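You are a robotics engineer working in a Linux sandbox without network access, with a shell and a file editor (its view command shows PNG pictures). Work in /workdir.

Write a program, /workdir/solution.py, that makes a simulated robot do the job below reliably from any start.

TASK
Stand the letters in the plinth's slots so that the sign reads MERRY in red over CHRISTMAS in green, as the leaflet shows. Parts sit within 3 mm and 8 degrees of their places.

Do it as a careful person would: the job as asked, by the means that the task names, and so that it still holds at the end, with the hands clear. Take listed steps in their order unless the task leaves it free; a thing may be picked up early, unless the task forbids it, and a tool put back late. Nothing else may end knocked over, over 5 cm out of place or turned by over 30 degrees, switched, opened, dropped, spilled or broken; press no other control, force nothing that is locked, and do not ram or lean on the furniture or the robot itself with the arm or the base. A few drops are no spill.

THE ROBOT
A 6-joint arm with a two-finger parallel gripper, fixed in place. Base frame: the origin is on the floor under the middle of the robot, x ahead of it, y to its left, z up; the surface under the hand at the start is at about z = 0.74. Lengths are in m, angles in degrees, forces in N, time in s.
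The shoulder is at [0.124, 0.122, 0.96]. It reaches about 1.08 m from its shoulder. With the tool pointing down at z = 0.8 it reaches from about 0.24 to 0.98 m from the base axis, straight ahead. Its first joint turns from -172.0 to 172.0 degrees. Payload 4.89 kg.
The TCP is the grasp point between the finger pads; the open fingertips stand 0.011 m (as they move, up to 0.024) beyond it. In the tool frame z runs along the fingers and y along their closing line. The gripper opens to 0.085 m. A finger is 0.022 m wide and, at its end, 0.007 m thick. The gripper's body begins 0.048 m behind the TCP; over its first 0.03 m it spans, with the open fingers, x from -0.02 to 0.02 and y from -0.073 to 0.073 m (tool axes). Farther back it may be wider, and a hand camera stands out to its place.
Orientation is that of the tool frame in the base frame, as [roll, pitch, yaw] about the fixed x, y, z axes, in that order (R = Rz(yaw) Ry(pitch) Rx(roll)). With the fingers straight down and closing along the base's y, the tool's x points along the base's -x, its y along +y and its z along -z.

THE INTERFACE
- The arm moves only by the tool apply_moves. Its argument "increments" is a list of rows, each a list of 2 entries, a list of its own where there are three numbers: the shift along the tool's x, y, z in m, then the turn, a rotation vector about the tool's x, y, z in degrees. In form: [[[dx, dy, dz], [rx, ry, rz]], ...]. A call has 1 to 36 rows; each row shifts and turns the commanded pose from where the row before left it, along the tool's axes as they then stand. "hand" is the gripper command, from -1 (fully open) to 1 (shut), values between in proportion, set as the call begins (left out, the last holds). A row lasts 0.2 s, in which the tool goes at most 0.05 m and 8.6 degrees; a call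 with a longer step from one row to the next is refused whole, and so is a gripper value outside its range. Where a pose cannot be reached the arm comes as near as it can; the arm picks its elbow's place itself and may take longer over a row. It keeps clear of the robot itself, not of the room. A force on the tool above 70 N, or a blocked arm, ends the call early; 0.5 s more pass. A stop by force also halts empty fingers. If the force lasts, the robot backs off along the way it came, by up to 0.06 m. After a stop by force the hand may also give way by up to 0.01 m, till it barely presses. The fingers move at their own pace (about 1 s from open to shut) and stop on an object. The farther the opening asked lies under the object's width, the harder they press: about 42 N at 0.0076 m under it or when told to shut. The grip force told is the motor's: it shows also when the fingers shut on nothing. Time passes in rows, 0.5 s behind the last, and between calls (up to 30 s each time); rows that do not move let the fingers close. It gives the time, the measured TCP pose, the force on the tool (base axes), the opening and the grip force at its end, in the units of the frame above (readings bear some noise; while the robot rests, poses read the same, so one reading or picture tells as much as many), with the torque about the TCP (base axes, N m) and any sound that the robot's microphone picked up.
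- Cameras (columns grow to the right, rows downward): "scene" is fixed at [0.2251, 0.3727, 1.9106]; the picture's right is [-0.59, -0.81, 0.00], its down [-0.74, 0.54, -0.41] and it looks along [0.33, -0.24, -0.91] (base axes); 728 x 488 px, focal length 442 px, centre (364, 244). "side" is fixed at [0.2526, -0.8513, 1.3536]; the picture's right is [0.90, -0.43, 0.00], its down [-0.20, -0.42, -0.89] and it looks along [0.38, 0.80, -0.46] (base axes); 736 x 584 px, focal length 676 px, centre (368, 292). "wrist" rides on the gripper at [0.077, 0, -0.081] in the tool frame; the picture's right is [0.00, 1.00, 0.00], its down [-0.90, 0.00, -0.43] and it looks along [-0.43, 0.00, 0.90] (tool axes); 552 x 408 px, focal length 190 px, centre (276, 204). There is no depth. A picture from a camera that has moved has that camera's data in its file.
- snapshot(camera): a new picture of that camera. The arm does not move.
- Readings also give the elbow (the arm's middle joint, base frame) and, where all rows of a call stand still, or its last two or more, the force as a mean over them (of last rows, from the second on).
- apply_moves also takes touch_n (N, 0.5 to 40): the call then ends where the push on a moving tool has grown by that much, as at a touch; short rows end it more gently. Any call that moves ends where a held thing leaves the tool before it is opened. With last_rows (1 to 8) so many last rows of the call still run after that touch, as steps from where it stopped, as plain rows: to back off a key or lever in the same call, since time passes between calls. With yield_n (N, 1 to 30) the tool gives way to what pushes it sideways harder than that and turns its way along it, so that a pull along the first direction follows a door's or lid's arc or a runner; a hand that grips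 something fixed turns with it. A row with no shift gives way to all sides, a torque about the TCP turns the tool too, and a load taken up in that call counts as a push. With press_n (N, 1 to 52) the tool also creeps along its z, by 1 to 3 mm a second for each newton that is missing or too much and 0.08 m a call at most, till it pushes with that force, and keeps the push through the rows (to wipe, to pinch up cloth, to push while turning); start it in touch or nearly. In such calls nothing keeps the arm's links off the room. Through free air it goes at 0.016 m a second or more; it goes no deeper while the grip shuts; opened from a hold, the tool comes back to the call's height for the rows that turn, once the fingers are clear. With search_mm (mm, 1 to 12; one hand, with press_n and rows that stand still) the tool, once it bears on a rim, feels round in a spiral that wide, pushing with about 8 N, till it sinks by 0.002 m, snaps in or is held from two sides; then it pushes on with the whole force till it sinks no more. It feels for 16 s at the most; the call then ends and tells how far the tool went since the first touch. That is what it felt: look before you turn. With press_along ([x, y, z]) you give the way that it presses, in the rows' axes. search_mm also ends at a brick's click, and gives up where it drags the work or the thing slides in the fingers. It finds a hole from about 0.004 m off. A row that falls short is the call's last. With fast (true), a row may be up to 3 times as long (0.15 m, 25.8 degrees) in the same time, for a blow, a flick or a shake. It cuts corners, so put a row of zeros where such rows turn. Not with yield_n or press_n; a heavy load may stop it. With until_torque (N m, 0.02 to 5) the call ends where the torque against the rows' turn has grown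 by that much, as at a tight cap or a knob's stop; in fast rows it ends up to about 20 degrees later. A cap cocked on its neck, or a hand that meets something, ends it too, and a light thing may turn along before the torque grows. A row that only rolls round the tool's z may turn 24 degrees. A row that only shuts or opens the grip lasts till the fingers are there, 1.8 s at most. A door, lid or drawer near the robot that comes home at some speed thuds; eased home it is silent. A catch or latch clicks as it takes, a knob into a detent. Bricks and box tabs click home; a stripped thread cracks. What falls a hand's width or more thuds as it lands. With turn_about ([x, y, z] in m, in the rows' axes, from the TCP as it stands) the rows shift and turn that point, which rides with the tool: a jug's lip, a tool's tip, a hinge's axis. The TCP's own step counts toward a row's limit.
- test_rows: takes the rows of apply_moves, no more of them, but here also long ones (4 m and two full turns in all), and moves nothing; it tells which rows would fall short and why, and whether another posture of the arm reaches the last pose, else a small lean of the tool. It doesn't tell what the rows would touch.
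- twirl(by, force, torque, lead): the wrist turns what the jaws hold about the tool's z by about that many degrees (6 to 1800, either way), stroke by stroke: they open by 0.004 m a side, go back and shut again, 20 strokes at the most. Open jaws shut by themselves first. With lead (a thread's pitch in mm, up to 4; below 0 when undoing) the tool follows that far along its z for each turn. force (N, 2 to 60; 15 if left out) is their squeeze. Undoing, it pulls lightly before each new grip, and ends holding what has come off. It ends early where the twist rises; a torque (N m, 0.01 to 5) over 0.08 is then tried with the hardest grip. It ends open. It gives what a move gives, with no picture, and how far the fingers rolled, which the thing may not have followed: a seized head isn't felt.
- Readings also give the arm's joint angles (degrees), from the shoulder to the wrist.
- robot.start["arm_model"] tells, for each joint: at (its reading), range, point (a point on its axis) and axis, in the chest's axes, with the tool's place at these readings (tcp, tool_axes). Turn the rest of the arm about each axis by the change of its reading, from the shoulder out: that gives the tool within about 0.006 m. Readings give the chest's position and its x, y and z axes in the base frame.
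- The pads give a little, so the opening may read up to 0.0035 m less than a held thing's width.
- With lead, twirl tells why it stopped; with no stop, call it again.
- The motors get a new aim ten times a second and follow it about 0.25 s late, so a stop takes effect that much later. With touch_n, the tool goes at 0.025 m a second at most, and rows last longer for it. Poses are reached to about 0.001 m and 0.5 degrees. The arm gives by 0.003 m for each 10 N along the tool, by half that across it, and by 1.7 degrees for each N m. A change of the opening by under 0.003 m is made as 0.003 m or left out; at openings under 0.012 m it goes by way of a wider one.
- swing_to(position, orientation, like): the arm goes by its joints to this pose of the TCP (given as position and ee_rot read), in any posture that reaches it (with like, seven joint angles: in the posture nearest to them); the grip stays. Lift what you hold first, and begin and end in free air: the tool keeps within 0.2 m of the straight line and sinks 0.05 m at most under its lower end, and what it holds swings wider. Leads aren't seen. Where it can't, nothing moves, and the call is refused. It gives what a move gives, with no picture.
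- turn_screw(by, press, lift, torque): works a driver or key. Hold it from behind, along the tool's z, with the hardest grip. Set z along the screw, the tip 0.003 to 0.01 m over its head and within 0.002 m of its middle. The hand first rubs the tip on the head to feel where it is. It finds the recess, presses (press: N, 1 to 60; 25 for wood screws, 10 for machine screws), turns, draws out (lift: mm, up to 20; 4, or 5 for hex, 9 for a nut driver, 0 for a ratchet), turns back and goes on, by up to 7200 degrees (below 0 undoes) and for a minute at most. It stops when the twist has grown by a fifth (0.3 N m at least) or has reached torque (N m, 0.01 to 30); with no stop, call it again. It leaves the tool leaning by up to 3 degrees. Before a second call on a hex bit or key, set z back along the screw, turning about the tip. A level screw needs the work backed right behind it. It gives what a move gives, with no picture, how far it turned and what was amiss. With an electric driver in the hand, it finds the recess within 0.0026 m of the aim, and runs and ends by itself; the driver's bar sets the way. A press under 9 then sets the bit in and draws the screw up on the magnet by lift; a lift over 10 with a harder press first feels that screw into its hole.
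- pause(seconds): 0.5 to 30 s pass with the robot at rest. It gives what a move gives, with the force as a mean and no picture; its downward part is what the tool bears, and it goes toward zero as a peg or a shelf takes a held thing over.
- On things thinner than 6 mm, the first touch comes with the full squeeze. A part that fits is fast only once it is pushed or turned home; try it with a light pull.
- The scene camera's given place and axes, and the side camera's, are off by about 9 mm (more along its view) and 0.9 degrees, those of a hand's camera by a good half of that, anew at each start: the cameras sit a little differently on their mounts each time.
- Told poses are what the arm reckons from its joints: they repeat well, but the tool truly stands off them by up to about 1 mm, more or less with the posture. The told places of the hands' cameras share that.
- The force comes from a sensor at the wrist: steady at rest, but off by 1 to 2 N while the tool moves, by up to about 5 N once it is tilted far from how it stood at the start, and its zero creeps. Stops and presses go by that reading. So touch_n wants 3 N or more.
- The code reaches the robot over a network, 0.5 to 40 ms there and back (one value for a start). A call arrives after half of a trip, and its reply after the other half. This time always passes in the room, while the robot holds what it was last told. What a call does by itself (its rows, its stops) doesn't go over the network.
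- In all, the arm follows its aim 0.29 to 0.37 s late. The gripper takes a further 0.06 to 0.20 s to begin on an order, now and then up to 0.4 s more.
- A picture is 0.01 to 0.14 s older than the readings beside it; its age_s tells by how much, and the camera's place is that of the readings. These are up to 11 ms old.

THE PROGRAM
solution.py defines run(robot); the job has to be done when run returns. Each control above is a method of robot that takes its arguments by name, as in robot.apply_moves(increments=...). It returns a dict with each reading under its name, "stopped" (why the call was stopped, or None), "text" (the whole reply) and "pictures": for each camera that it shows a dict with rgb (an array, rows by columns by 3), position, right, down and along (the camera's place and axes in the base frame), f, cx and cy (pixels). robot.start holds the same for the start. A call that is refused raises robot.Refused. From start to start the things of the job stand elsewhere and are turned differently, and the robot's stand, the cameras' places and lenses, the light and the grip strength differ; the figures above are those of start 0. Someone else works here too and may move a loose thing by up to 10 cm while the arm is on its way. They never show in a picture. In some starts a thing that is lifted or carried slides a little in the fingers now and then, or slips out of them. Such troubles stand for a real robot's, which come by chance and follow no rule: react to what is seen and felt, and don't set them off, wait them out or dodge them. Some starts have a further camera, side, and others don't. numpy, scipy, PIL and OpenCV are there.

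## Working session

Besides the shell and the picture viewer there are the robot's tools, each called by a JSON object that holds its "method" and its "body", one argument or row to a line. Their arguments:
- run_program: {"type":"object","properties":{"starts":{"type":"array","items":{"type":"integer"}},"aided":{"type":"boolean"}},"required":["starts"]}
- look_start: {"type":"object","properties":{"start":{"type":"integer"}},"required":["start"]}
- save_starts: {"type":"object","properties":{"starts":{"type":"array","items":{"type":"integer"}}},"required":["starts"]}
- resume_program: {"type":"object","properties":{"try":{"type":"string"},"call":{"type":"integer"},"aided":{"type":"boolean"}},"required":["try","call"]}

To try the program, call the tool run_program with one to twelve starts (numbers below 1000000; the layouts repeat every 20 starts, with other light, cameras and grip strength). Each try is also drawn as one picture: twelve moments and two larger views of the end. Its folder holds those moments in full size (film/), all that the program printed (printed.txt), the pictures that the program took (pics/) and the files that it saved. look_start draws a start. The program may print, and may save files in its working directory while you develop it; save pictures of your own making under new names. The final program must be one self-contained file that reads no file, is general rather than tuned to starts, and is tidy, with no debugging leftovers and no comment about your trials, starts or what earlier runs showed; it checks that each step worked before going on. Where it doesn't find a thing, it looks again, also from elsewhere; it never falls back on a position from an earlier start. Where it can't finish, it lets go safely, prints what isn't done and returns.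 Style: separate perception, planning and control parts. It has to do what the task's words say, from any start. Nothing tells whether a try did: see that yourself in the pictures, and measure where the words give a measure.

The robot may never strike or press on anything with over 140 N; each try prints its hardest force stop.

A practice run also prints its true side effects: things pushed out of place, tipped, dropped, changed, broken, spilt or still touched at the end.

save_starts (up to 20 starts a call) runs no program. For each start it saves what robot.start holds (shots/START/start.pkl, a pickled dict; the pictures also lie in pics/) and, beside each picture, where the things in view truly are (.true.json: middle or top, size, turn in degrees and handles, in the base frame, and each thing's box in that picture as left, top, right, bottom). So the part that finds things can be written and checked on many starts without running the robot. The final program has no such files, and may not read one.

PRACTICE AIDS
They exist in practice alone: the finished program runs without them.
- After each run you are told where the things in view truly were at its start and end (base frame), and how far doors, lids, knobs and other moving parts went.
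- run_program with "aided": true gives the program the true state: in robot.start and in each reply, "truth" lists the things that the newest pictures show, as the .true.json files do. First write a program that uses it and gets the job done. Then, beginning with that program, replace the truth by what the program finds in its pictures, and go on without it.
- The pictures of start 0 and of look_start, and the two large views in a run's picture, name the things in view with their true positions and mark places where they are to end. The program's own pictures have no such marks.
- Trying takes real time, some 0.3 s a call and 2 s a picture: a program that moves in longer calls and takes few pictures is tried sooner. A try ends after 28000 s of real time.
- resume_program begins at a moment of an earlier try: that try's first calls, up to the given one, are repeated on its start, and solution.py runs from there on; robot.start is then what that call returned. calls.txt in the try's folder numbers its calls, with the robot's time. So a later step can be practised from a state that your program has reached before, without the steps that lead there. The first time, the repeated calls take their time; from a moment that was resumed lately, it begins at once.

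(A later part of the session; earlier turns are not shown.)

View /workdir/runs/035_start119/film.png

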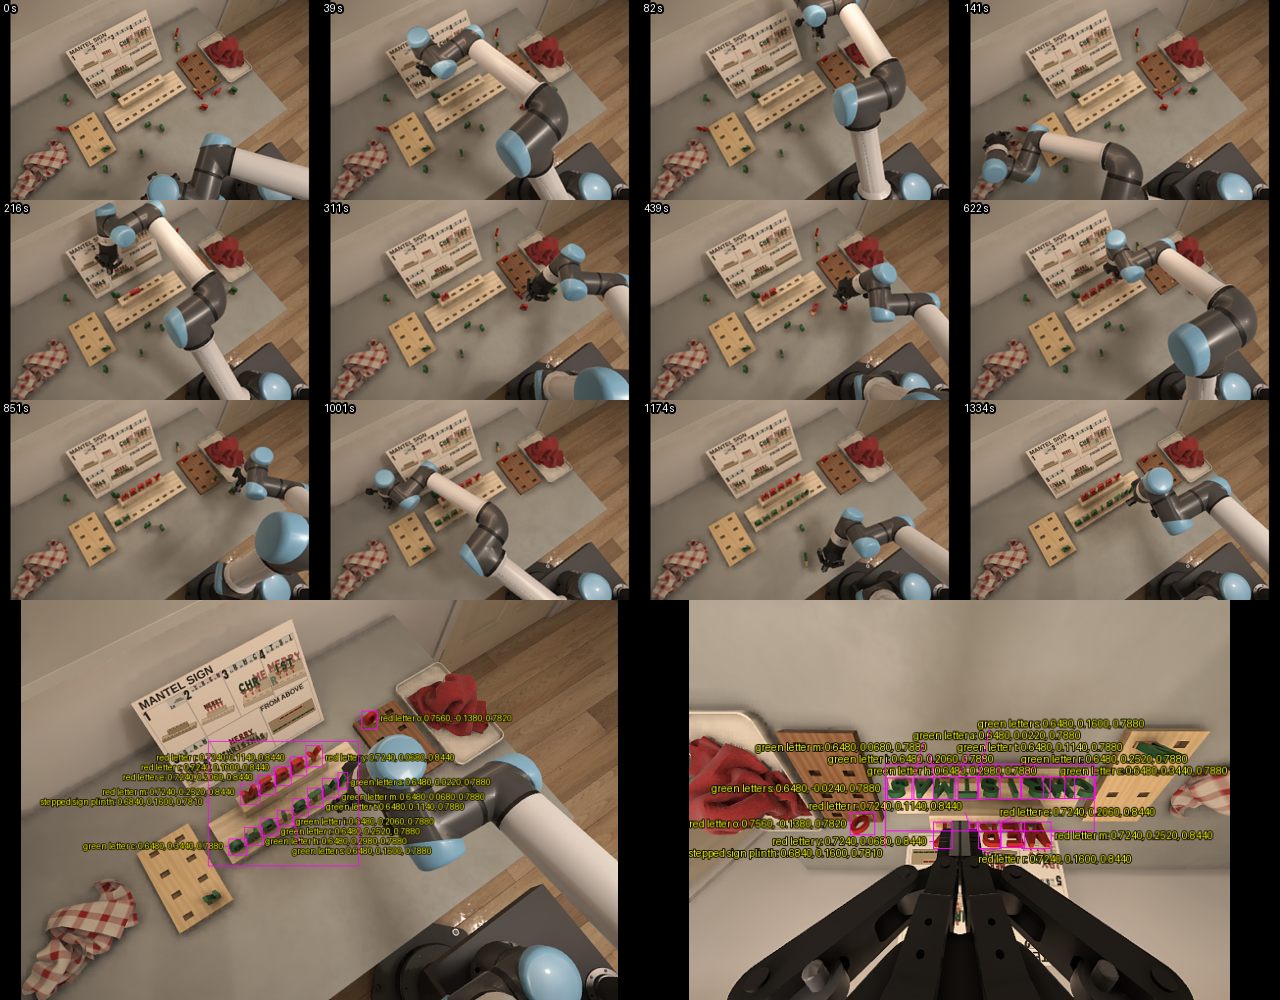

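{"method": "run_program", "body": {
  "starts": [120,121,122,123,124,125,126,127,128,129]
}}

```text
start 120: the program ran to its end; ended at 977 s after 450 calls; force stops 0; side effects: none; picture: runs/036_start120/film.png
truly, at the start (base frame, m): red letter m middle [0.812, 0.367, 0.776], turned 91.0 degrees; red letter e middle [0.584, -0.234, 0.782], turned -90.0 degrees; red letter r middle [0.457, -0.261, 0.776], turned 95.0 degrees; red letter r middle [0.838, -0.375, 0.776], turned -144.0 degrees; red letter y middle [0.644, -0.306, 0.782], turned -90.0 degrees; green letter c middle [0.495, 0.193, 0.776], turned -157.0 degrees; green letter h middle [0.361, 0.217, 0.776], turned -91.0 degrees; green letter r middle [0.845, -0.215, 0.776], turned 132.0 degrees; green letter i middle [0.527, -0.136, 0.746], turned 53.0 degrees; green letter s middle [0.506, 0.097, 0.776], turned -20.0 degrees; green letter t middle [0.403, 0.377, 0.776], turned 62.0 degrees; green letter m middle [0.676, 0.524, 0.75], turned 176.0 degrees; green letter a middle [0.79, -0.251, 0.776], turned -31.0 degrees; green letter s middle [0.809, 0.44, 0.776], turned -18.0 degrees; stepped sign plinth middle [0.634, 0.06, 0.781], turned -90.0 degrees; red letter o middle [0.704, -0.234, 0.782], turned -90.0 degrees
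truly, at the end (base frame, m): red letter m middle [0.674, 0.152, 0.844], turned -90.0 degrees; red letter e middle [0.674, 0.106, 0.844], turned -90.0 degrees; red letter r middle [0.674, 0.014, 0.844], turned -90.0 degrees; red letter r middle [0.674, 0.06, 0.844], turned -90.0 degrees; red letter y middle [0.674, -0.032, 0.844], turned 90.0 degrees; green letter c middle [0.598, 0.244, 0.788], turned -90.0 degrees; green letter h middle [0.598, 0.198, 0.788], turned 90.0 degrees; green letter r middle [0.598, 0.152, 0.788], turned -90.0 degrees; green letter i middle [0.598, 0.106, 0.788], turned -90.0 degrees; green letter s middle [0.598, -0.124, 0.788], turned -90.0 degrees; green letter t middle [0.598, 0.014, 0.788], turned -90.0 degrees; green letter m middle [0.598, -0.032, 0.788], turned -90.0 degrees; green letter a middle [0.598, -0.078, 0.788], turned 90.0 degrees; green letter s middle [0.598, 0.06, 0.788], turned -90.0 degrees; stepped sign plinth middle [0.634, 0.06, 0.781], turned -90.0 degrees; green letter n middle [0.524, 0.354, 0.782], turned -90.0 degrees
Trying again: the green M is not as it was seen.
The sign reads MERRY CHRISTMAS.

start 121: the program ran to its end; ended at 875 s after 392 calls; force stops 0; side effects: none; picture: runs/036_start121/film.png
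truly, at the start (base frame, m): red letter m middle [0.73, 0.318, 0.776], turned 53.0 degrees; red letter e middle [0.584, -0.134, 0.782], turned -90.0 degrees; red letter r middle [0.461, -0.053, 0.776], turned -33.0 degrees; red letter r middle [0.871, -0.262, 0.776], turned -97.0 degrees; red letter y middle [0.585, -0.081, 0.776], turned -174.0 degrees; green letter c middle [0.785, 0.618, 0.776], turned -165.0 degrees; green letter h middle [0.585, 0.631, 0.751], turned -5.0 degrees; green letter r middle [0.819, -0.108, 0.776], turned -92.0 degrees; green letter i middle [0.466, -0.2, 0.776], turned -101.0 degrees; green letter s middle [0.438, 0.512, 0.776], turned -158.0 degrees; green letter t middle [0.793, 0.436, 0.776], turned -142.0 degrees; green letter m middle [0.481, 0.16, 0.776], turned 123.0 degrees; green letter a middle [0.864, -0.116, 0.776], turned -38.0 degrees; green letter s middle [0.464, 0.274, 0.776], turned 107.0 degrees; red christmas t-shirt middle [0.625, -0.356, 0.782], its own corners (two of the hem, then the upper outer ends) [[0.618, -0.284, 0.746], [0.636, -0.354, 0.745], [0.525, -0.399, 0.745], [0.705, -0.303, 0.745]], the middle of its top edge [0.61, -0.414, 0.751], 18% lying open; dark letter holder middle [0.614, -0.17, 0.75], turned -90.0 degrees
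truly, at the end (base frame, m): red letter m middle [0.674, 0.252, 0.844], turned -89.0 degrees; red letter e middle [0.674, 0.206, 0.844], turned -90.0 degrees; red letter r middle [0.674, 0.114, 0.844], turned -90.0 degrees; red letter r middle [0.674, 0.16, 0.844], turned -90.0 degrees; red letter y middle [0.674, 0.069, 0.844], turned -90.0 degrees; green letter c middle [0.598, 0.345, 0.788], turned -90.0 degrees; green letter h middle [0.598, 0.299, 0.788], turned 90.0 degrees; green letter r middle [0.598, 0.252, 0.788], turned -90.0 degrees; green letter i middle [0.598, 0.207, 0.788], turned 90.0 degrees; green letter s middle [0.598, -0.024, 0.788], turned -90.0 degrees; green letter t middle [0.598, 0.114, 0.788], turned -90.0 degrees; green letter m middle [0.598, 0.069, 0.788], turned -90.0 degrees; green letter a middle [0.598, 0.022, 0.788], turned -90.0 degrees; green letter s middle [0.598, 0.161, 0.788], turned -90.0 degrees; stepped sign plinth middle [0.634, 0.16, 0.781], turned -90.0 degrees; red letter o middle [0.704, -0.134, 0.782], turned -90.0 degrees
The sign reads MERRY CHRISTMAS.

start 122: the program ran to its end; ended at 822 s after 371 calls; force stops 0; side effects: none; picture: runs/036_start122/film.png
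truly, at the start (base frame, m): red letter m middle [0.543, 0.521, 0.776], turned -108.0 degrees; red letter e middle [0.408, -0.369, 0.776], turned -87.0 degrees; red letter r middle [0.487, -0.06, 0.776], turned 67.0 degrees; red letter r middle [0.772, -0.204, 0.776], turned 179.0 degrees; red letter y middle [0.883, -0.274, 0.776], turned 129.0 degrees; green letter c middle [0.765, 0.473, 0.776], turned 0.0 degrees; green letter h middle [0.769, 0.559, 0.776], turned 103.0 degrees; green letter r middle [0.803, -0.363, 0.776], turned 173.0 degrees; green letter i middle [0.554, -0.185, 0.776], turned 162.0 degrees; green letter s middle [0.483, 0.276, 0.776], turned -153.0 degrees; green letter t middle [0.424, 0.4, 0.776], turned -143.0 degrees; green letter m middle [0.491, 0.144, 0.776], turned -92.0 degrees; green letter a middle [0.753, -0.063, 0.776], turned -58.0 degrees; green letter s middle [0.877, 0.396, 0.776], turned 42.0 degrees; green letter n middle [0.524, 0.354, 0.782], turned -90.0 degrees; stepped sign plinth middle [0.634, 0.06, 0.781], turned -90.0 degrees
truly, at the end (base frame, m): red letter m middle [0.674, 0.152, 0.844], turned -90.0 degrees; red letter e middle [0.674, 0.106, 0.844], turned -90.0 degrees; red letter r middle [0.674, 0.014, 0.844], turned -90.0 degrees; red letter r middle [0.674, 0.06, 0.844], turned -90.0 degrees; red letter y middle [0.674, -0.032, 0.844], turned 90.0 degrees; green letter c middle [0.598, 0.244, 0.788], turned -90.0 degrees; green letter h middle [0.598, 0.198, 0.788], turned 90.0 degrees; green letter r middle [0.598, 0.152, 0.788], turned -90.0 degrees; green letter i middle [0.598, 0.106, 0.788], turned -90.0 degrees; green letter s middle [0.598, -0.124, 0.788], turned -90.0 degrees; green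 letter t middle [0.598, 0.014, 0.788], turned -90.0 degrees; green letter m middle [0.598, -0.032, 0.788], turned 90.0 degrees; green letter a middle [0.598, -0.078, 0.788], turned 90.0 degrees; green letter s middle [0.598, 0.06, 0.788], turned -90.0 degrees; stepped sign plinth middle [0.634, 0.06, 0.781], turned -90.0 degrees; green letter n middle [0.524, 0.354, 0.782], turned -90.0 degrees
The sign reads MERRY CHRISTMAS.

start 123: the program ran to its end; ended at 1479 s after 656 calls; force stops 0; side effects: none; picture: runs/036_start123/film.png
truly, at the start (base frame, m): red letter m middle [0.946, 0.419, 0.776], turned 145.0 degrees; red letter e middle [0.895, -0.134, 0.776], turned -175.0 degrees; red letter r middle [0.626, 0.088, 0.776], turned -66.0 degrees; red letter r middle [0.874, -0.179, 0.776], turned 121.0 degrees; red letter y middle [0.54, -0.221, 0.776], turned 110.0 degrees; green letter c middle [0.573, 0.253, 0.776], turned 165.0 degrees; green letter h middle [0.546, 0.339, 0.776], turned -12.0 degrees; green letter r middle [0.804, -0.206, 0.782], turned -90.0 degrees; green letter i middle [0.532, -0.171, 0.776], turned 4.0 degrees; green letter s middle [0.609, 0.153, 0.776], turned 46.0 degrees; green letter t middle [0.61, 0.37, 0.776], turned -76.0 degrees; green letter m middle [0.555, 0.378, 0.776], turned 164.0 degrees; green letter a middle [0.956, -0.182, 0.776], turned -100.0 degrees; green letter s middle [0.668, 0.604, 0.776], turned -147.0 degrees; stepped sign plinth middle [0.734, 0.16, 0.781], turned -90.0 degrees; green letter n middle [0.624, 0.454, 0.782], turned -90.0 degrees
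truly, at the end (base frame, m): red letter m middle [0.772, 0.251, 0.844], turned -90.0 degrees; red letter e middle [0.773, 0.205, 0.844], turned -90.0 degrees; red letter r middle [0.773, 0.114, 0.844], turned -90.0 degrees; red letter r middle [0.773, 0.16, 0.844], turned -90.0 degrees; red letter y middle [0.773, 0.068, 0.844], turned -89.0 degrees; green letter c middle [0.696, 0.343, 0.788], turned -90.0 degrees; green letter h middle [0.695, 0.297, 0.788], turned 91.0 degrees; green letter r middle [0.696, 0.251, 0.788], turned -90.0 degrees; green letter i middle [0.697, 0.205, 0.788], turned -90.0 degrees; green letter s middle [0.698, -0.025, 0.788], turned -89.0 degrees; green letter t middle [0.697, 0.113, 0.788], turned -90.0 degrees; green letter m middle [0.698, 0.067, 0.788], turned -89.0 degrees; green letter a middle [0.698, 0.021, 0.788], turned 90.0 degrees; green letter s middle [0.697, 0.159, 0.788], turned -90.0 degrees; stepped sign plinth middle [0.733, 0.159, 0.781], turned -90.0 degrees; red letter o middle [0.804, -0.134, 0.782], turned -90.0 degrees
Trying again: the green R slipped out of the fingers.
Trying again: the green R is not where it was.
Trying again: the green I slipped out of the fingers.
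Trying again: the green I could not be picked up.
Trying again: the green M slipped out of the fingers.
The sign reads MERRY CHRISTMAS.

start 124: the program ran to its end; ended at 868 s after 393 calls; force stops 0; side effects: none; picture: runs/036_start124/film.png
truly, at the start (base frame, m): red letter m middle [0.809, 0.511, 0.776], turned 79.0 degrees; red letter e middle [0.807, -0.064, 0.776], turned -85.0 degrees; red letter r middle [0.474, 0.077, 0.776], turned 78.0 degrees; red letter r middle [0.5, -0.179, 0.759], turned -77.0 degrees; red letter y middle [0.848, -0.029, 0.776], turned -97.0 degrees; green letter c middle [0.399, 0.52, 0.776], turned 34.0 degrees; green letter h middle [0.537, 0.731, 0.776], turned -92.0 degrees; green letter r middle [0.71, -0.136, 0.782], turned -78.0 degrees; green letter i middle [0.729, 0.094, 0.776], turned 76.0 degrees; green letter s middle [0.854, 0.537, 0.776], turned -140.0 degrees; green letter t middle [0.512, 0.257, 0.776], turned 169.0 degrees; green letter m middle [0.522, 0.387, 0.776], turned 101.0 degrees; green letter a middle [0.861, -0.08, 0.776], turned 26.0 degrees; green letter s middle [0.382, 0.425, 0.776], turned 139.0 degrees; red letter o middle [0.695, -0.066, 0.782], turned -78.0 degrees; dark letter holder middle [0.614, -0.12, 0.75], turned -78.0 degrees
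truly, at the end (base frame, m): red letter m middle [0.674, 0.302, 0.844], turned 90.0 degrees; red letter e middle [0.674, 0.256, 0.844], turned -90.0 degrees; red letter r middle [0.674, 0.21, 0.844], turned -90.0 degrees; red letter r middle [0.674, 0.164, 0.844], turned -90.0 degrees; red letter y middle [0.674, 0.119, 0.844], turned -90.0 degrees; green letter c middle [0.598, 0.395, 0.788], turned -90.0 degrees; green letter h middle [0.598, 0.348, 0.788], turned -90.0 degrees; green letter r middle [0.598, 0.302, 0.788], turned -90.0 degrees; green letter i middle [0.598, 0.257, 0.788], turned -90.0 degrees; green letter s middle [0.598, 0.21, 0.788], turned -90.0 degrees; green letter t middle [0.598, 0.164, 0.788], turned -90.0 degrees; green letter m middle [0.598, 0.118, 0.788], turned -90.0 degrees; green letter a middle [0.598, 0.072, 0.788], turned 90.0 degrees; green letter s middle [0.598, 0.027, 0.788], turned -90.0 degrees; stepped sign plinth middle [0.634, 0.21, 0.781], turned -90.0 degrees; red letter o middle [0.695, -0.066, 0.782], turned -78.0 degrees
The sign reads MERRY CHRISTMAS.

start 125: the program ran to its end; ended at 958 s after 446 calls; force stops 0; side effects: none; picture: runs/036_start125/film.png
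truly, at the start (base frame, m): red letter m middle [0.518, 0.692, 0.776], turned -23.0 degrees; red letter e middle [0.48, -0.11, 0.776], turned 15.0 degrees; red letter r middle [0.53, 0.162, 0.776], turned -108.0 degrees; red letter r middle [0.952, -0.07, 0.776], turned 160.0 degrees; red letter y middle [0.853, -0.038, 0.776], turned 38.0 degrees; green letter c middle [0.823, 0.751, 0.776], turned 41.0 degrees; green letter h middle [0.489, 0.418, 0.776], turned -143.0 degrees; green letter r middle [0.78, 0.079, 0.776], turned 52.0 degrees; green letter i middle [0.577, -0.108, 0.782], turned -88.0 degrees; green letter s middle [0.547, 0.383, 0.776], turned -120.0 degrees; green letter t middle [0.487, 0.286, 0.776], turned 78.0 degrees; green letter m middle [0.78, 0.433, 0.776], turned -120.0 degrees; green letter a middle [0.896, -0.142, 0.776], turned -80.0 degrees; green letter s middle [0.882, 0.524, 0.776], turned 37.0 degrees; dark letter holder middle [0.666, -0.068, 0.75], turned -88.0 degrees; red christmas t-shirt middle [0.675, -0.256, 0.782], its own corners (two of the hem, then the upper outer ends) [[0.668, -0.184, 0.746], [0.686, -0.254, 0.745], [0.575, -0.299, 0.745], [0.755, -0.203, 0.745]], the middle of its top edge [0.66, -0.314, 0.751], 18% lying open
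truly, at the end (base frame, m): red letter m middle [0.724, 0.352, 0.844], turned 91.0 degrees; red letter e middle [0.724, 0.307, 0.844], turned -90.0 degrees; red letter r middle [0.724, 0.26, 0.844], turned -90.0 degrees; red letter r middle [0.724, 0.214, 0.844], turned -90.0 degrees; red letter y middle [0.724, 0.168, 0.844], turned 91.0 degrees; green letter c middle [0.648, 0.445, 0.788], turned -90.0 degrees; green letter h middle [0.648, 0.398, 0.788], turned -90.0 degrees; green letter r middle [0.648, 0.352, 0.788], turned -90.0 degrees; green letter i middle [0.648, 0.307, 0.788], turned 90.0 degrees; green letter s middle [0.648, 0.26, 0.788], turned -90.0 degrees; green letter t middle [0.648, 0.214, 0.788], turned -90.0 degrees; green letter m middle [0.648, 0.169, 0.788], turned 90.0 degrees; green letter a middle [0.648, 0.122, 0.788], turned -90.0 degrees; green letter s middle [0.648, 0.077, 0.788], turned -90.0 degrees; stepped sign plinth middle [0.684, 0.26, 0.781], turned -90.0 degrees; dark letter holder middle [0.666, -0.068, 0.75], turned -88.0 degrees
Trying again: the plinth is not where it was.
The sign reads MERRY CHRISTMAS.

start 126: the program ran to its end; ended at 876 s after 388 calls; force stops 0; side effects: none; picture: runs/036_start126/film.png
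truly, at the start (base frame, m): red letter m middle [0.835, 0.422, 0.776], turned -78.0 degrees; red letter e middle [0.496, 0.116, 0.776], turned 140.0 degrees; red letter r middle [0.532, 0.035, 0.776], turned 53.0 degrees; red letter r middle [0.569, -0.246, 0.782], turned -95.0 degrees; red letter y middle [0.879, -0.204, 0.776], turned 12.0 degrees; green letter c middle [0.466, 0.218, 0.776], turned 88.0 degrees; green letter h middle [0.87, 0.508, 0.776], turned -89.0 degrees; green letter r middle [0.777, -0.287, 0.759], turned -8.0 degrees; green letter i middle [0.421, -0.301, 0.776], turned -131.0 degrees; green letter s middle [0.746, 0.004, 0.776], turned -58.0 degrees; green letter t middle [0.523, 0.277, 0.776], turned -4.0 degrees; green letter m middle [0.345, 0.294, 0.776], turned -15.0 degrees; green letter a middle [0.85, -0.154, 0.776], turned 169.0 degrees; green letter s middle [0.773, 0.465, 0.776], turned -174.0 degrees; green letter n middle [0.524, 0.404, 0.782], turned -90.0 degrees; stepped sign plinth middle [0.634, 0.11, 0.781], turned -90.0 degrees
truly, at the end (base frame, m): red letter m middle [0.674, 0.202, 0.844], turned 90.0 degrees; red letter e middle [0.674, 0.156, 0.844], turned -90.0 degrees; red letter r middle [0.674, 0.064, 0.844], turned -90.0 degrees; red letter r middle [0.674, 0.11, 0.844], turned -90.0 degrees; red letter y middle [0.674, 0.018, 0.844], turned 90.0 degrees; green letter c middle [0.598, 0.294, 0.788], turned -90.0 degrees; green letter h middle [0.598, 0.248, 0.788], turned 90.0 degrees; green letter r middle [0.598, 0.202, 0.788], turned -90.0 degrees; green letter i middle [0.598, 0.156, 0.788], turned -89.0 degrees; green letter s middle [0.598, -0.074, 0.788], turned -90.0 degrees; green letter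 t middle [0.598, 0.064, 0.788], turned 90.0 degrees; green letter m middle [0.598, 0.018, 0.788], turned 90.0 degrees; green letter a middle [0.598, -0.028, 0.788], turned -90.0 degrees; green letter s middle [0.598, 0.11, 0.788], turned -90.0 degrees; stepped sign plinth middle [0.634, 0.11, 0.781], turned -90.0 degrees; green letter n middle [0.524, 0.404, 0.782], turned -90.0 degrees
The sign reads MERRY CHRISTMAS.

start 127: the program ran to its end; ended at 951 s after 418 calls; force stops 0; side effects: none; picture: runs/036_start127/film.png
truly, at the start (base frame, m): red letter m middle [0.903, 0.387, 0.776], turned 158.0 degrees; red letter e middle [0.928, -0.369, 0.776], turned -26.0 degrees; red letter r middle [0.488, -0.205, 0.776], turned 112.0 degrees; red letter r middle [0.887, -0.207, 0.776], turned 112.0 degrees; red letter y middle [0.818, -0.198, 0.776], turned 178.0 degrees; green letter c middle [0.874, 0.487, 0.776], turned 32.0 degrees; green letter h middle [0.569, 0.108, 0.776], turned 85.0 degrees; green letter r middle [0.827, -0.266, 0.776], turned -154.0 degrees; green letter i middle [0.484, -0.319, 0.776], turned -2.0 degrees; green letter s middle [0.499, 0.348, 0.776], turned -110.0 degrees; green letter t middle [0.433, 0.255, 0.776], turned -114.0 degrees; green letter m middle [0.797, 0.081, 0.776], turned 102.0 degrees; green letter a middle [0.87, -0.325, 0.776], turned 89.0 degrees; green letter s middle [0.513, 0.452, 0.776], turned 161.0 degrees; stepped sign plinth middle [0.684, 0.06, 0.781], turned -90.0 degrees; green letter n middle [0.591, 0.339, 0.782], turned -90.0 degrees
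truly, at the end (base frame, m): red letter m middle [0.722, 0.152, 0.844], turned 90.0 degrees; red letter e middle [0.722, 0.105, 0.844], turned -90.0 degrees; red letter r middle [0.722, 0.014, 0.844], turned -90.0 degrees; red letter r middle [0.723, 0.06, 0.844], turned -90.0 degrees; red letter y middle [0.723, -0.032, 0.844], turned -90.0 degrees; green letter c middle [0.646, 0.244, 0.788], turned -90.0 degrees; green letter h middle [0.646, 0.198, 0.788], turned 91.0 degrees; green letter r middle [0.646, 0.152, 0.788], turned -90.0 degrees; green letter i middle [0.646, 0.106, 0.788], turned -89.0 degrees; green letter s middle [0.647, -0.124, 0.788], turned -90.0 degrees; green letter t middle [0.646, 0.014, 0.788], turned 90.0 degrees; green letter m middle [0.647, -0.033, 0.788], turned 90.0 degrees; green letter a middle [0.647, -0.078, 0.788], turned -90.0 degrees; green letter s middle [0.646, 0.059, 0.788], turned -90.0 degrees; stepped sign plinth middle [0.682, 0.06, 0.781], turned -90.0 degrees; green letter n middle [0.591, 0.339, 0.782], turned -90.0 degrees
Trying again: the plinth is not where it was.
The sign reads MERRY CHRISTMAS.

start 128: the program ran to its end; ended at 828 s after 375 calls; force stops 0; side effects: none; picture: runs/036_start128/film.png
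truly, at the start (base frame, m): red letter m middle [0.584, 0.551, 0.776], turned 76.0 degrees; red letter e middle [0.584, -0.184, 0.782], turned -90.0 degrees; red letter r middle [0.491, -0.054, 0.776], turned -147.0 degrees; red letter r middle [0.584, -0.256, 0.782], turned -90.0 degrees; red letter y middle [0.808, -0.158, 0.776], turned 178.0 degrees; green letter c middle [0.523, 0.593, 0.776], turned -105.0 degrees; green letter h middle [0.48, 0.535, 0.776], turned 16.0 degrees; green letter r middle [0.82, -0.3, 0.776], turned 158.0 degrees; green letter i middle [0.441, -0.236, 0.776], turned -131.0 degrees; green letter s middle [0.409, 0.281, 0.776], turned 171.0 degrees; green letter t middle [0.526, 0.258, 0.776], turned 110.0 degrees; green letter m middle [0.826, 0.46, 0.776], turned -49.0 degrees; green letter a middle [0.644, -0.184, 0.782], turned -90.0 degrees; green letter s middle [0.845, 0.402, 0.776], turned 87.0 degrees; stepped sign plinth middle [0.634, 0.11, 0.781], turned -90.0 degrees; green letter n middle [0.524, 0.404, 0.782], turned -90.0 degrees
truly, at the end (base frame, m): red letter m middle [0.674, 0.202, 0.844], turned -90.0 degrees; red letter e middle [0.674, 0.156, 0.844], turned -90.0 degrees; red letter r middle [0.674, 0.064, 0.844], turned -90.0 degrees; red letter r middle [0.674, 0.11, 0.844], turned -90.0 degrees; red letter y middle [0.674, 0.018, 0.844], turned 90.0 degrees; green letter c middle [0.598, 0.294, 0.788], turned -90.0 degrees; green letter h middle [0.598, 0.248, 0.788], turned 90.0 degrees; green letter r middle [0.598, 0.202, 0.788], turned -90.0 degrees; green letter i middle [0.598, 0.156, 0.788], turned -90.0 degrees; green letter s middle [0.598, 0.11, 0.788], turned -90.0 degrees; green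 letter t middle [0.598, 0.064, 0.788], turned 90.0 degrees; green letter m middle [0.598, 0.018, 0.788], turned -90.0 degrees; green letter a middle [0.598, -0.028, 0.788], turned -90.0 degrees; green letter s middle [0.598, -0.074, 0.788], turned -90.0 degrees; stepped sign plinth middle [0.634, 0.11, 0.781], turned -90.0 degrees; green letter n middle [0.524, 0.404, 0.782], turned -90.0 degrees
The sign reads MERRY CHRISTMAS.

start 129: the program ran to its end; ended at 1029 s after 461 calls; force stops 0; side effects: none; picture: runs/036_start129/film.png
truly, at the start (base frame, m): red letter m middle [0.731, 0.18, 0.776], turned 73.0 degrees; red letter e middle [0.415, -0.366, 0.776], turned -130.0 degrees; red letter r middle [0.448, -0.108, 0.776], turned 126.0 degrees; red letter r middle [0.901, -0.207, 0.776], turned 12.0 degrees; red letter y middle [0.801, -0.248, 0.776], turned -79.0 degrees; green letter c middle [0.808, 0.339, 0.776], turned 82.0 degrees; green letter h middle [0.798, 0.429, 0.776], turned -155.0 degrees; green letter r middle [0.739, -0.149, 0.776], turned -128.0 degrees; green letter i middle [0.645, -0.187, 0.776], turned 7.0 degrees; green letter s middle [0.544, 0.524, 0.776], turned 107.0 degrees; green letter t middle [0.608, 0.493, 0.776], turned -19.0 degrees; green letter m middle [0.359, 0.354, 0.776], turned 157.0 degrees; green letter a middle [0.792, -0.309, 0.776], turned -16.0 degrees; green letter s middle [0.513, 0.166, 0.776], turned 170.0 degrees; dark letter holder middle [0.614, -0.27, 0.75], turned -90.0 degrees; red christmas t-shirt middle [0.625, -0.456, 0.782], its own corners (two of the hem, then the upper outer ends) [[0.618, -0.384, 0.746], [0.636, -0.454, 0.745], [0.524, -0.499, 0.745],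 [0.705, -0.404, 0.745]], the middle of its top edge [0.61, -0.515, 0.751], 18% lying open
truly, at the end (base frame, m): red letter m middle [0.674, 0.152, 0.844], turned 90.0 degrees; red letter e middle [0.674, 0.106, 0.844], turned -90.0 degrees; red letter r middle [0.674, 0.06, 0.844], turned -90.0 degrees; red letter r middle [0.674, 0.014, 0.844], turned -90.0 degrees; red letter y middle [0.674, -0.032, 0.844], turned -90.0 degrees; green letter c middle [0.598, 0.244, 0.788], turned -90.0 degrees; green letter h middle [0.598, 0.198, 0.788], turned -90.0 degrees; green letter r middle [0.598, 0.152, 0.788], turned -90.0 degrees; green letter i middle [0.598, 0.106, 0.788], turned 90.0 degrees; green letter s middle [0.598, 0.06, 0.788], turned -90.0 degrees; green letter t middle [0.598, 0.014, 0.788], turned 90.0 degrees; green letter m middle [0.598, -0.032, 0.788], turned 90.0 degrees; green letter a middle [0.598, -0.078, 0.788], turned 90.0 degrees; green letter s middle [0.598, -0.124, 0.788], turned -90.0 degrees; stepped sign plinth middle [0.634, 0.06, 0.781], turned -90.0 degrees; green letter n middle [0.524, 0.354, 0.782], turned -90.0 degrees
Trying again: the green R slipped out of the fingers.
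The sign reads MERRY CHRISTMAS.
```

```bash
cd /workdir; cmp solution.py dev/good_035.py && cmp solution.py runs/036_start129/solution.py && echo "final file is the tested one"; cat runs/03[56]_start*/printed.txt | sort | uniq -c
```

```text
final file is the tested one
     20 The sign reads MERRY CHRISTMAS.
      1 Trying again: the green H slipped out of the fingers.
      1 Trying again: the green I could not be picked up.
      1 Trying again: the green I slipped out of the fingers.
      1 Trying again: the green M is not as it was seen.
      1 Trying again: the green M slipped out of the fingers.
      1 Trying again: the green R is not where it was.
      2 Trying again: the green R slipped out of the fingers.
      2 Trying again: the plinth is not where it was.
      1 Trying again: the red M is not where it was.
      1 Trying again: the red R slipped out of the fingers.
```

View /workdir/runs/036_start123/film.png

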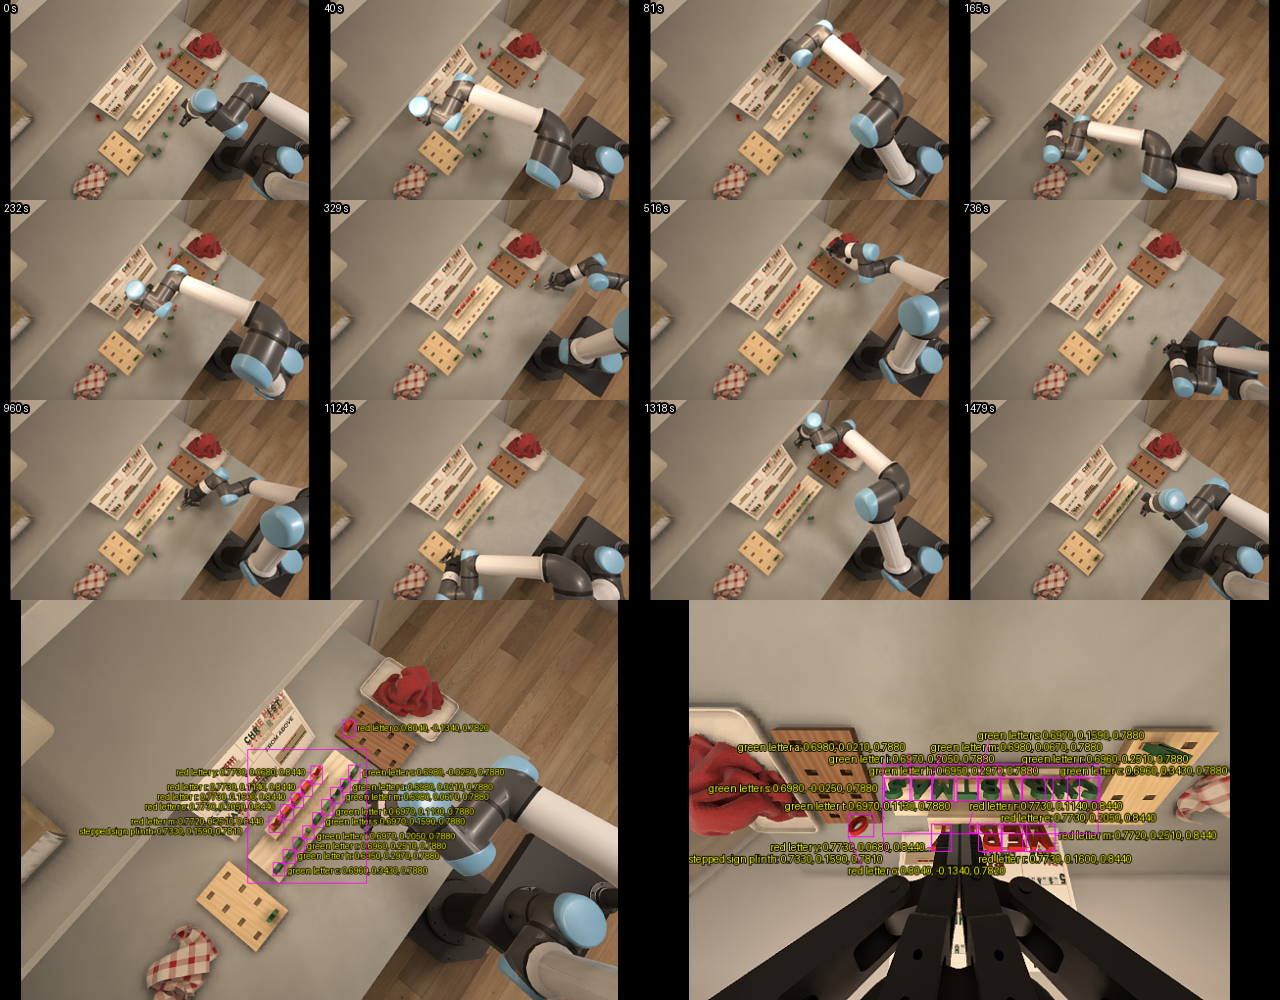

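```bash
cd /workdir && cmp solution.py dev/good_035.py && echo "same as tested build" && python3 -m py_compile solution.py && echo compiles && wc -l solution.py && grep -nE "open\(|pickle|np\.load|imread|imwrite|truth|\.save\(" solution.py; ls -d runs/03[5-9]* runs/04* 2>/dev/null; ls runs/036_start123; ls -l --time-style=full-iso solution.py
```

```text
same as tested build
compiles
2534 solution.py
runs/035_start110
runs/035_start111
runs/035_start112
runs/035_start113
runs/035_start114
runs/035_start115
runs/035_start116
runs/035_start117
runs/035_start118
runs/035_start119
runs/036_start120
runs/036_start121
runs/036_start122
runs/036_start123
runs/036_start124
runs/036_start125
runs/036_start126
runs/036_start127
runs/036_start128
runs/036_start129
calls.txt
film
film.png
pics
printed.txt
solution.py
-rw-r--r-- 1 agent agent 126242 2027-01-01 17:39:05.983694922 +0000 solution.py
```

```bash
cd /workdir && for d in runs/035_* runs/036_*; do echo "== $d"; cat $d/printed.txt | tail -n 12; done
```

```text
== runs/035_start110
The sign reads MERRY CHRISTMAS.
== runs/035_start111
The sign reads MERRY CHRISTMAS.
== runs/035_start112
The sign reads MERRY CHRISTMAS.
== runs/035_start113
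The sign reads MERRY CHRISTMAS.
== runs/035_start114
The sign reads MERRY CHRISTMAS.
== runs/035_start115
The sign reads MERRY CHRISTMAS.
== runs/035_start116
The sign reads MERRY CHRISTMAS.
== runs/035_start117
The sign reads MERRY CHRISTMAS.
== runs/035_start118
The sign reads MERRY CHRISTMAS.
== runs/035_start119
Trying again: the red M is not where it was.
Trying again: the red R slipped out of the fingers.
Trying again: the green H slipped out of the fingers.
The sign reads MERRY CHRISTMAS.
== runs/036_start120
Trying again: the green M is not as it was seen.
The sign reads MERRY CHRISTMAS.
== runs/036_start121
The sign reads MERRY CHRISTMAS.
== runs/036_start122
The sign reads MERRY CHRISTMAS.
== runs/036_start123
Trying again: the green R slipped out of the fingers.
Trying again: the green R is not where it was.
Trying again: the green I slipped out of the fingers.
Trying again: the green I could not be picked up.
Trying again: the green M slipped out of the fingers.
The sign reads MERRY CHRISTMAS.
== runs/036_start124
The sign reads MERRY CHRISTMAS.
== runs/036_start125
Trying again: the plinth is not where it was.
The sign reads MERRY CHRISTMAS.
== runs/036_start126
The sign reads MERRY CHRISTMAS.
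== runs/036_start127
Trying again: the plinth is not where it was.
The sign reads MERRY CHRISTMAS.
== runs/036_start128
The sign reads MERRY CHRISTMAS.
== runs/036_start129
Trying again: the green R slipped out of the fingers.
The sign reads MERRY CHRISTMAS.
```

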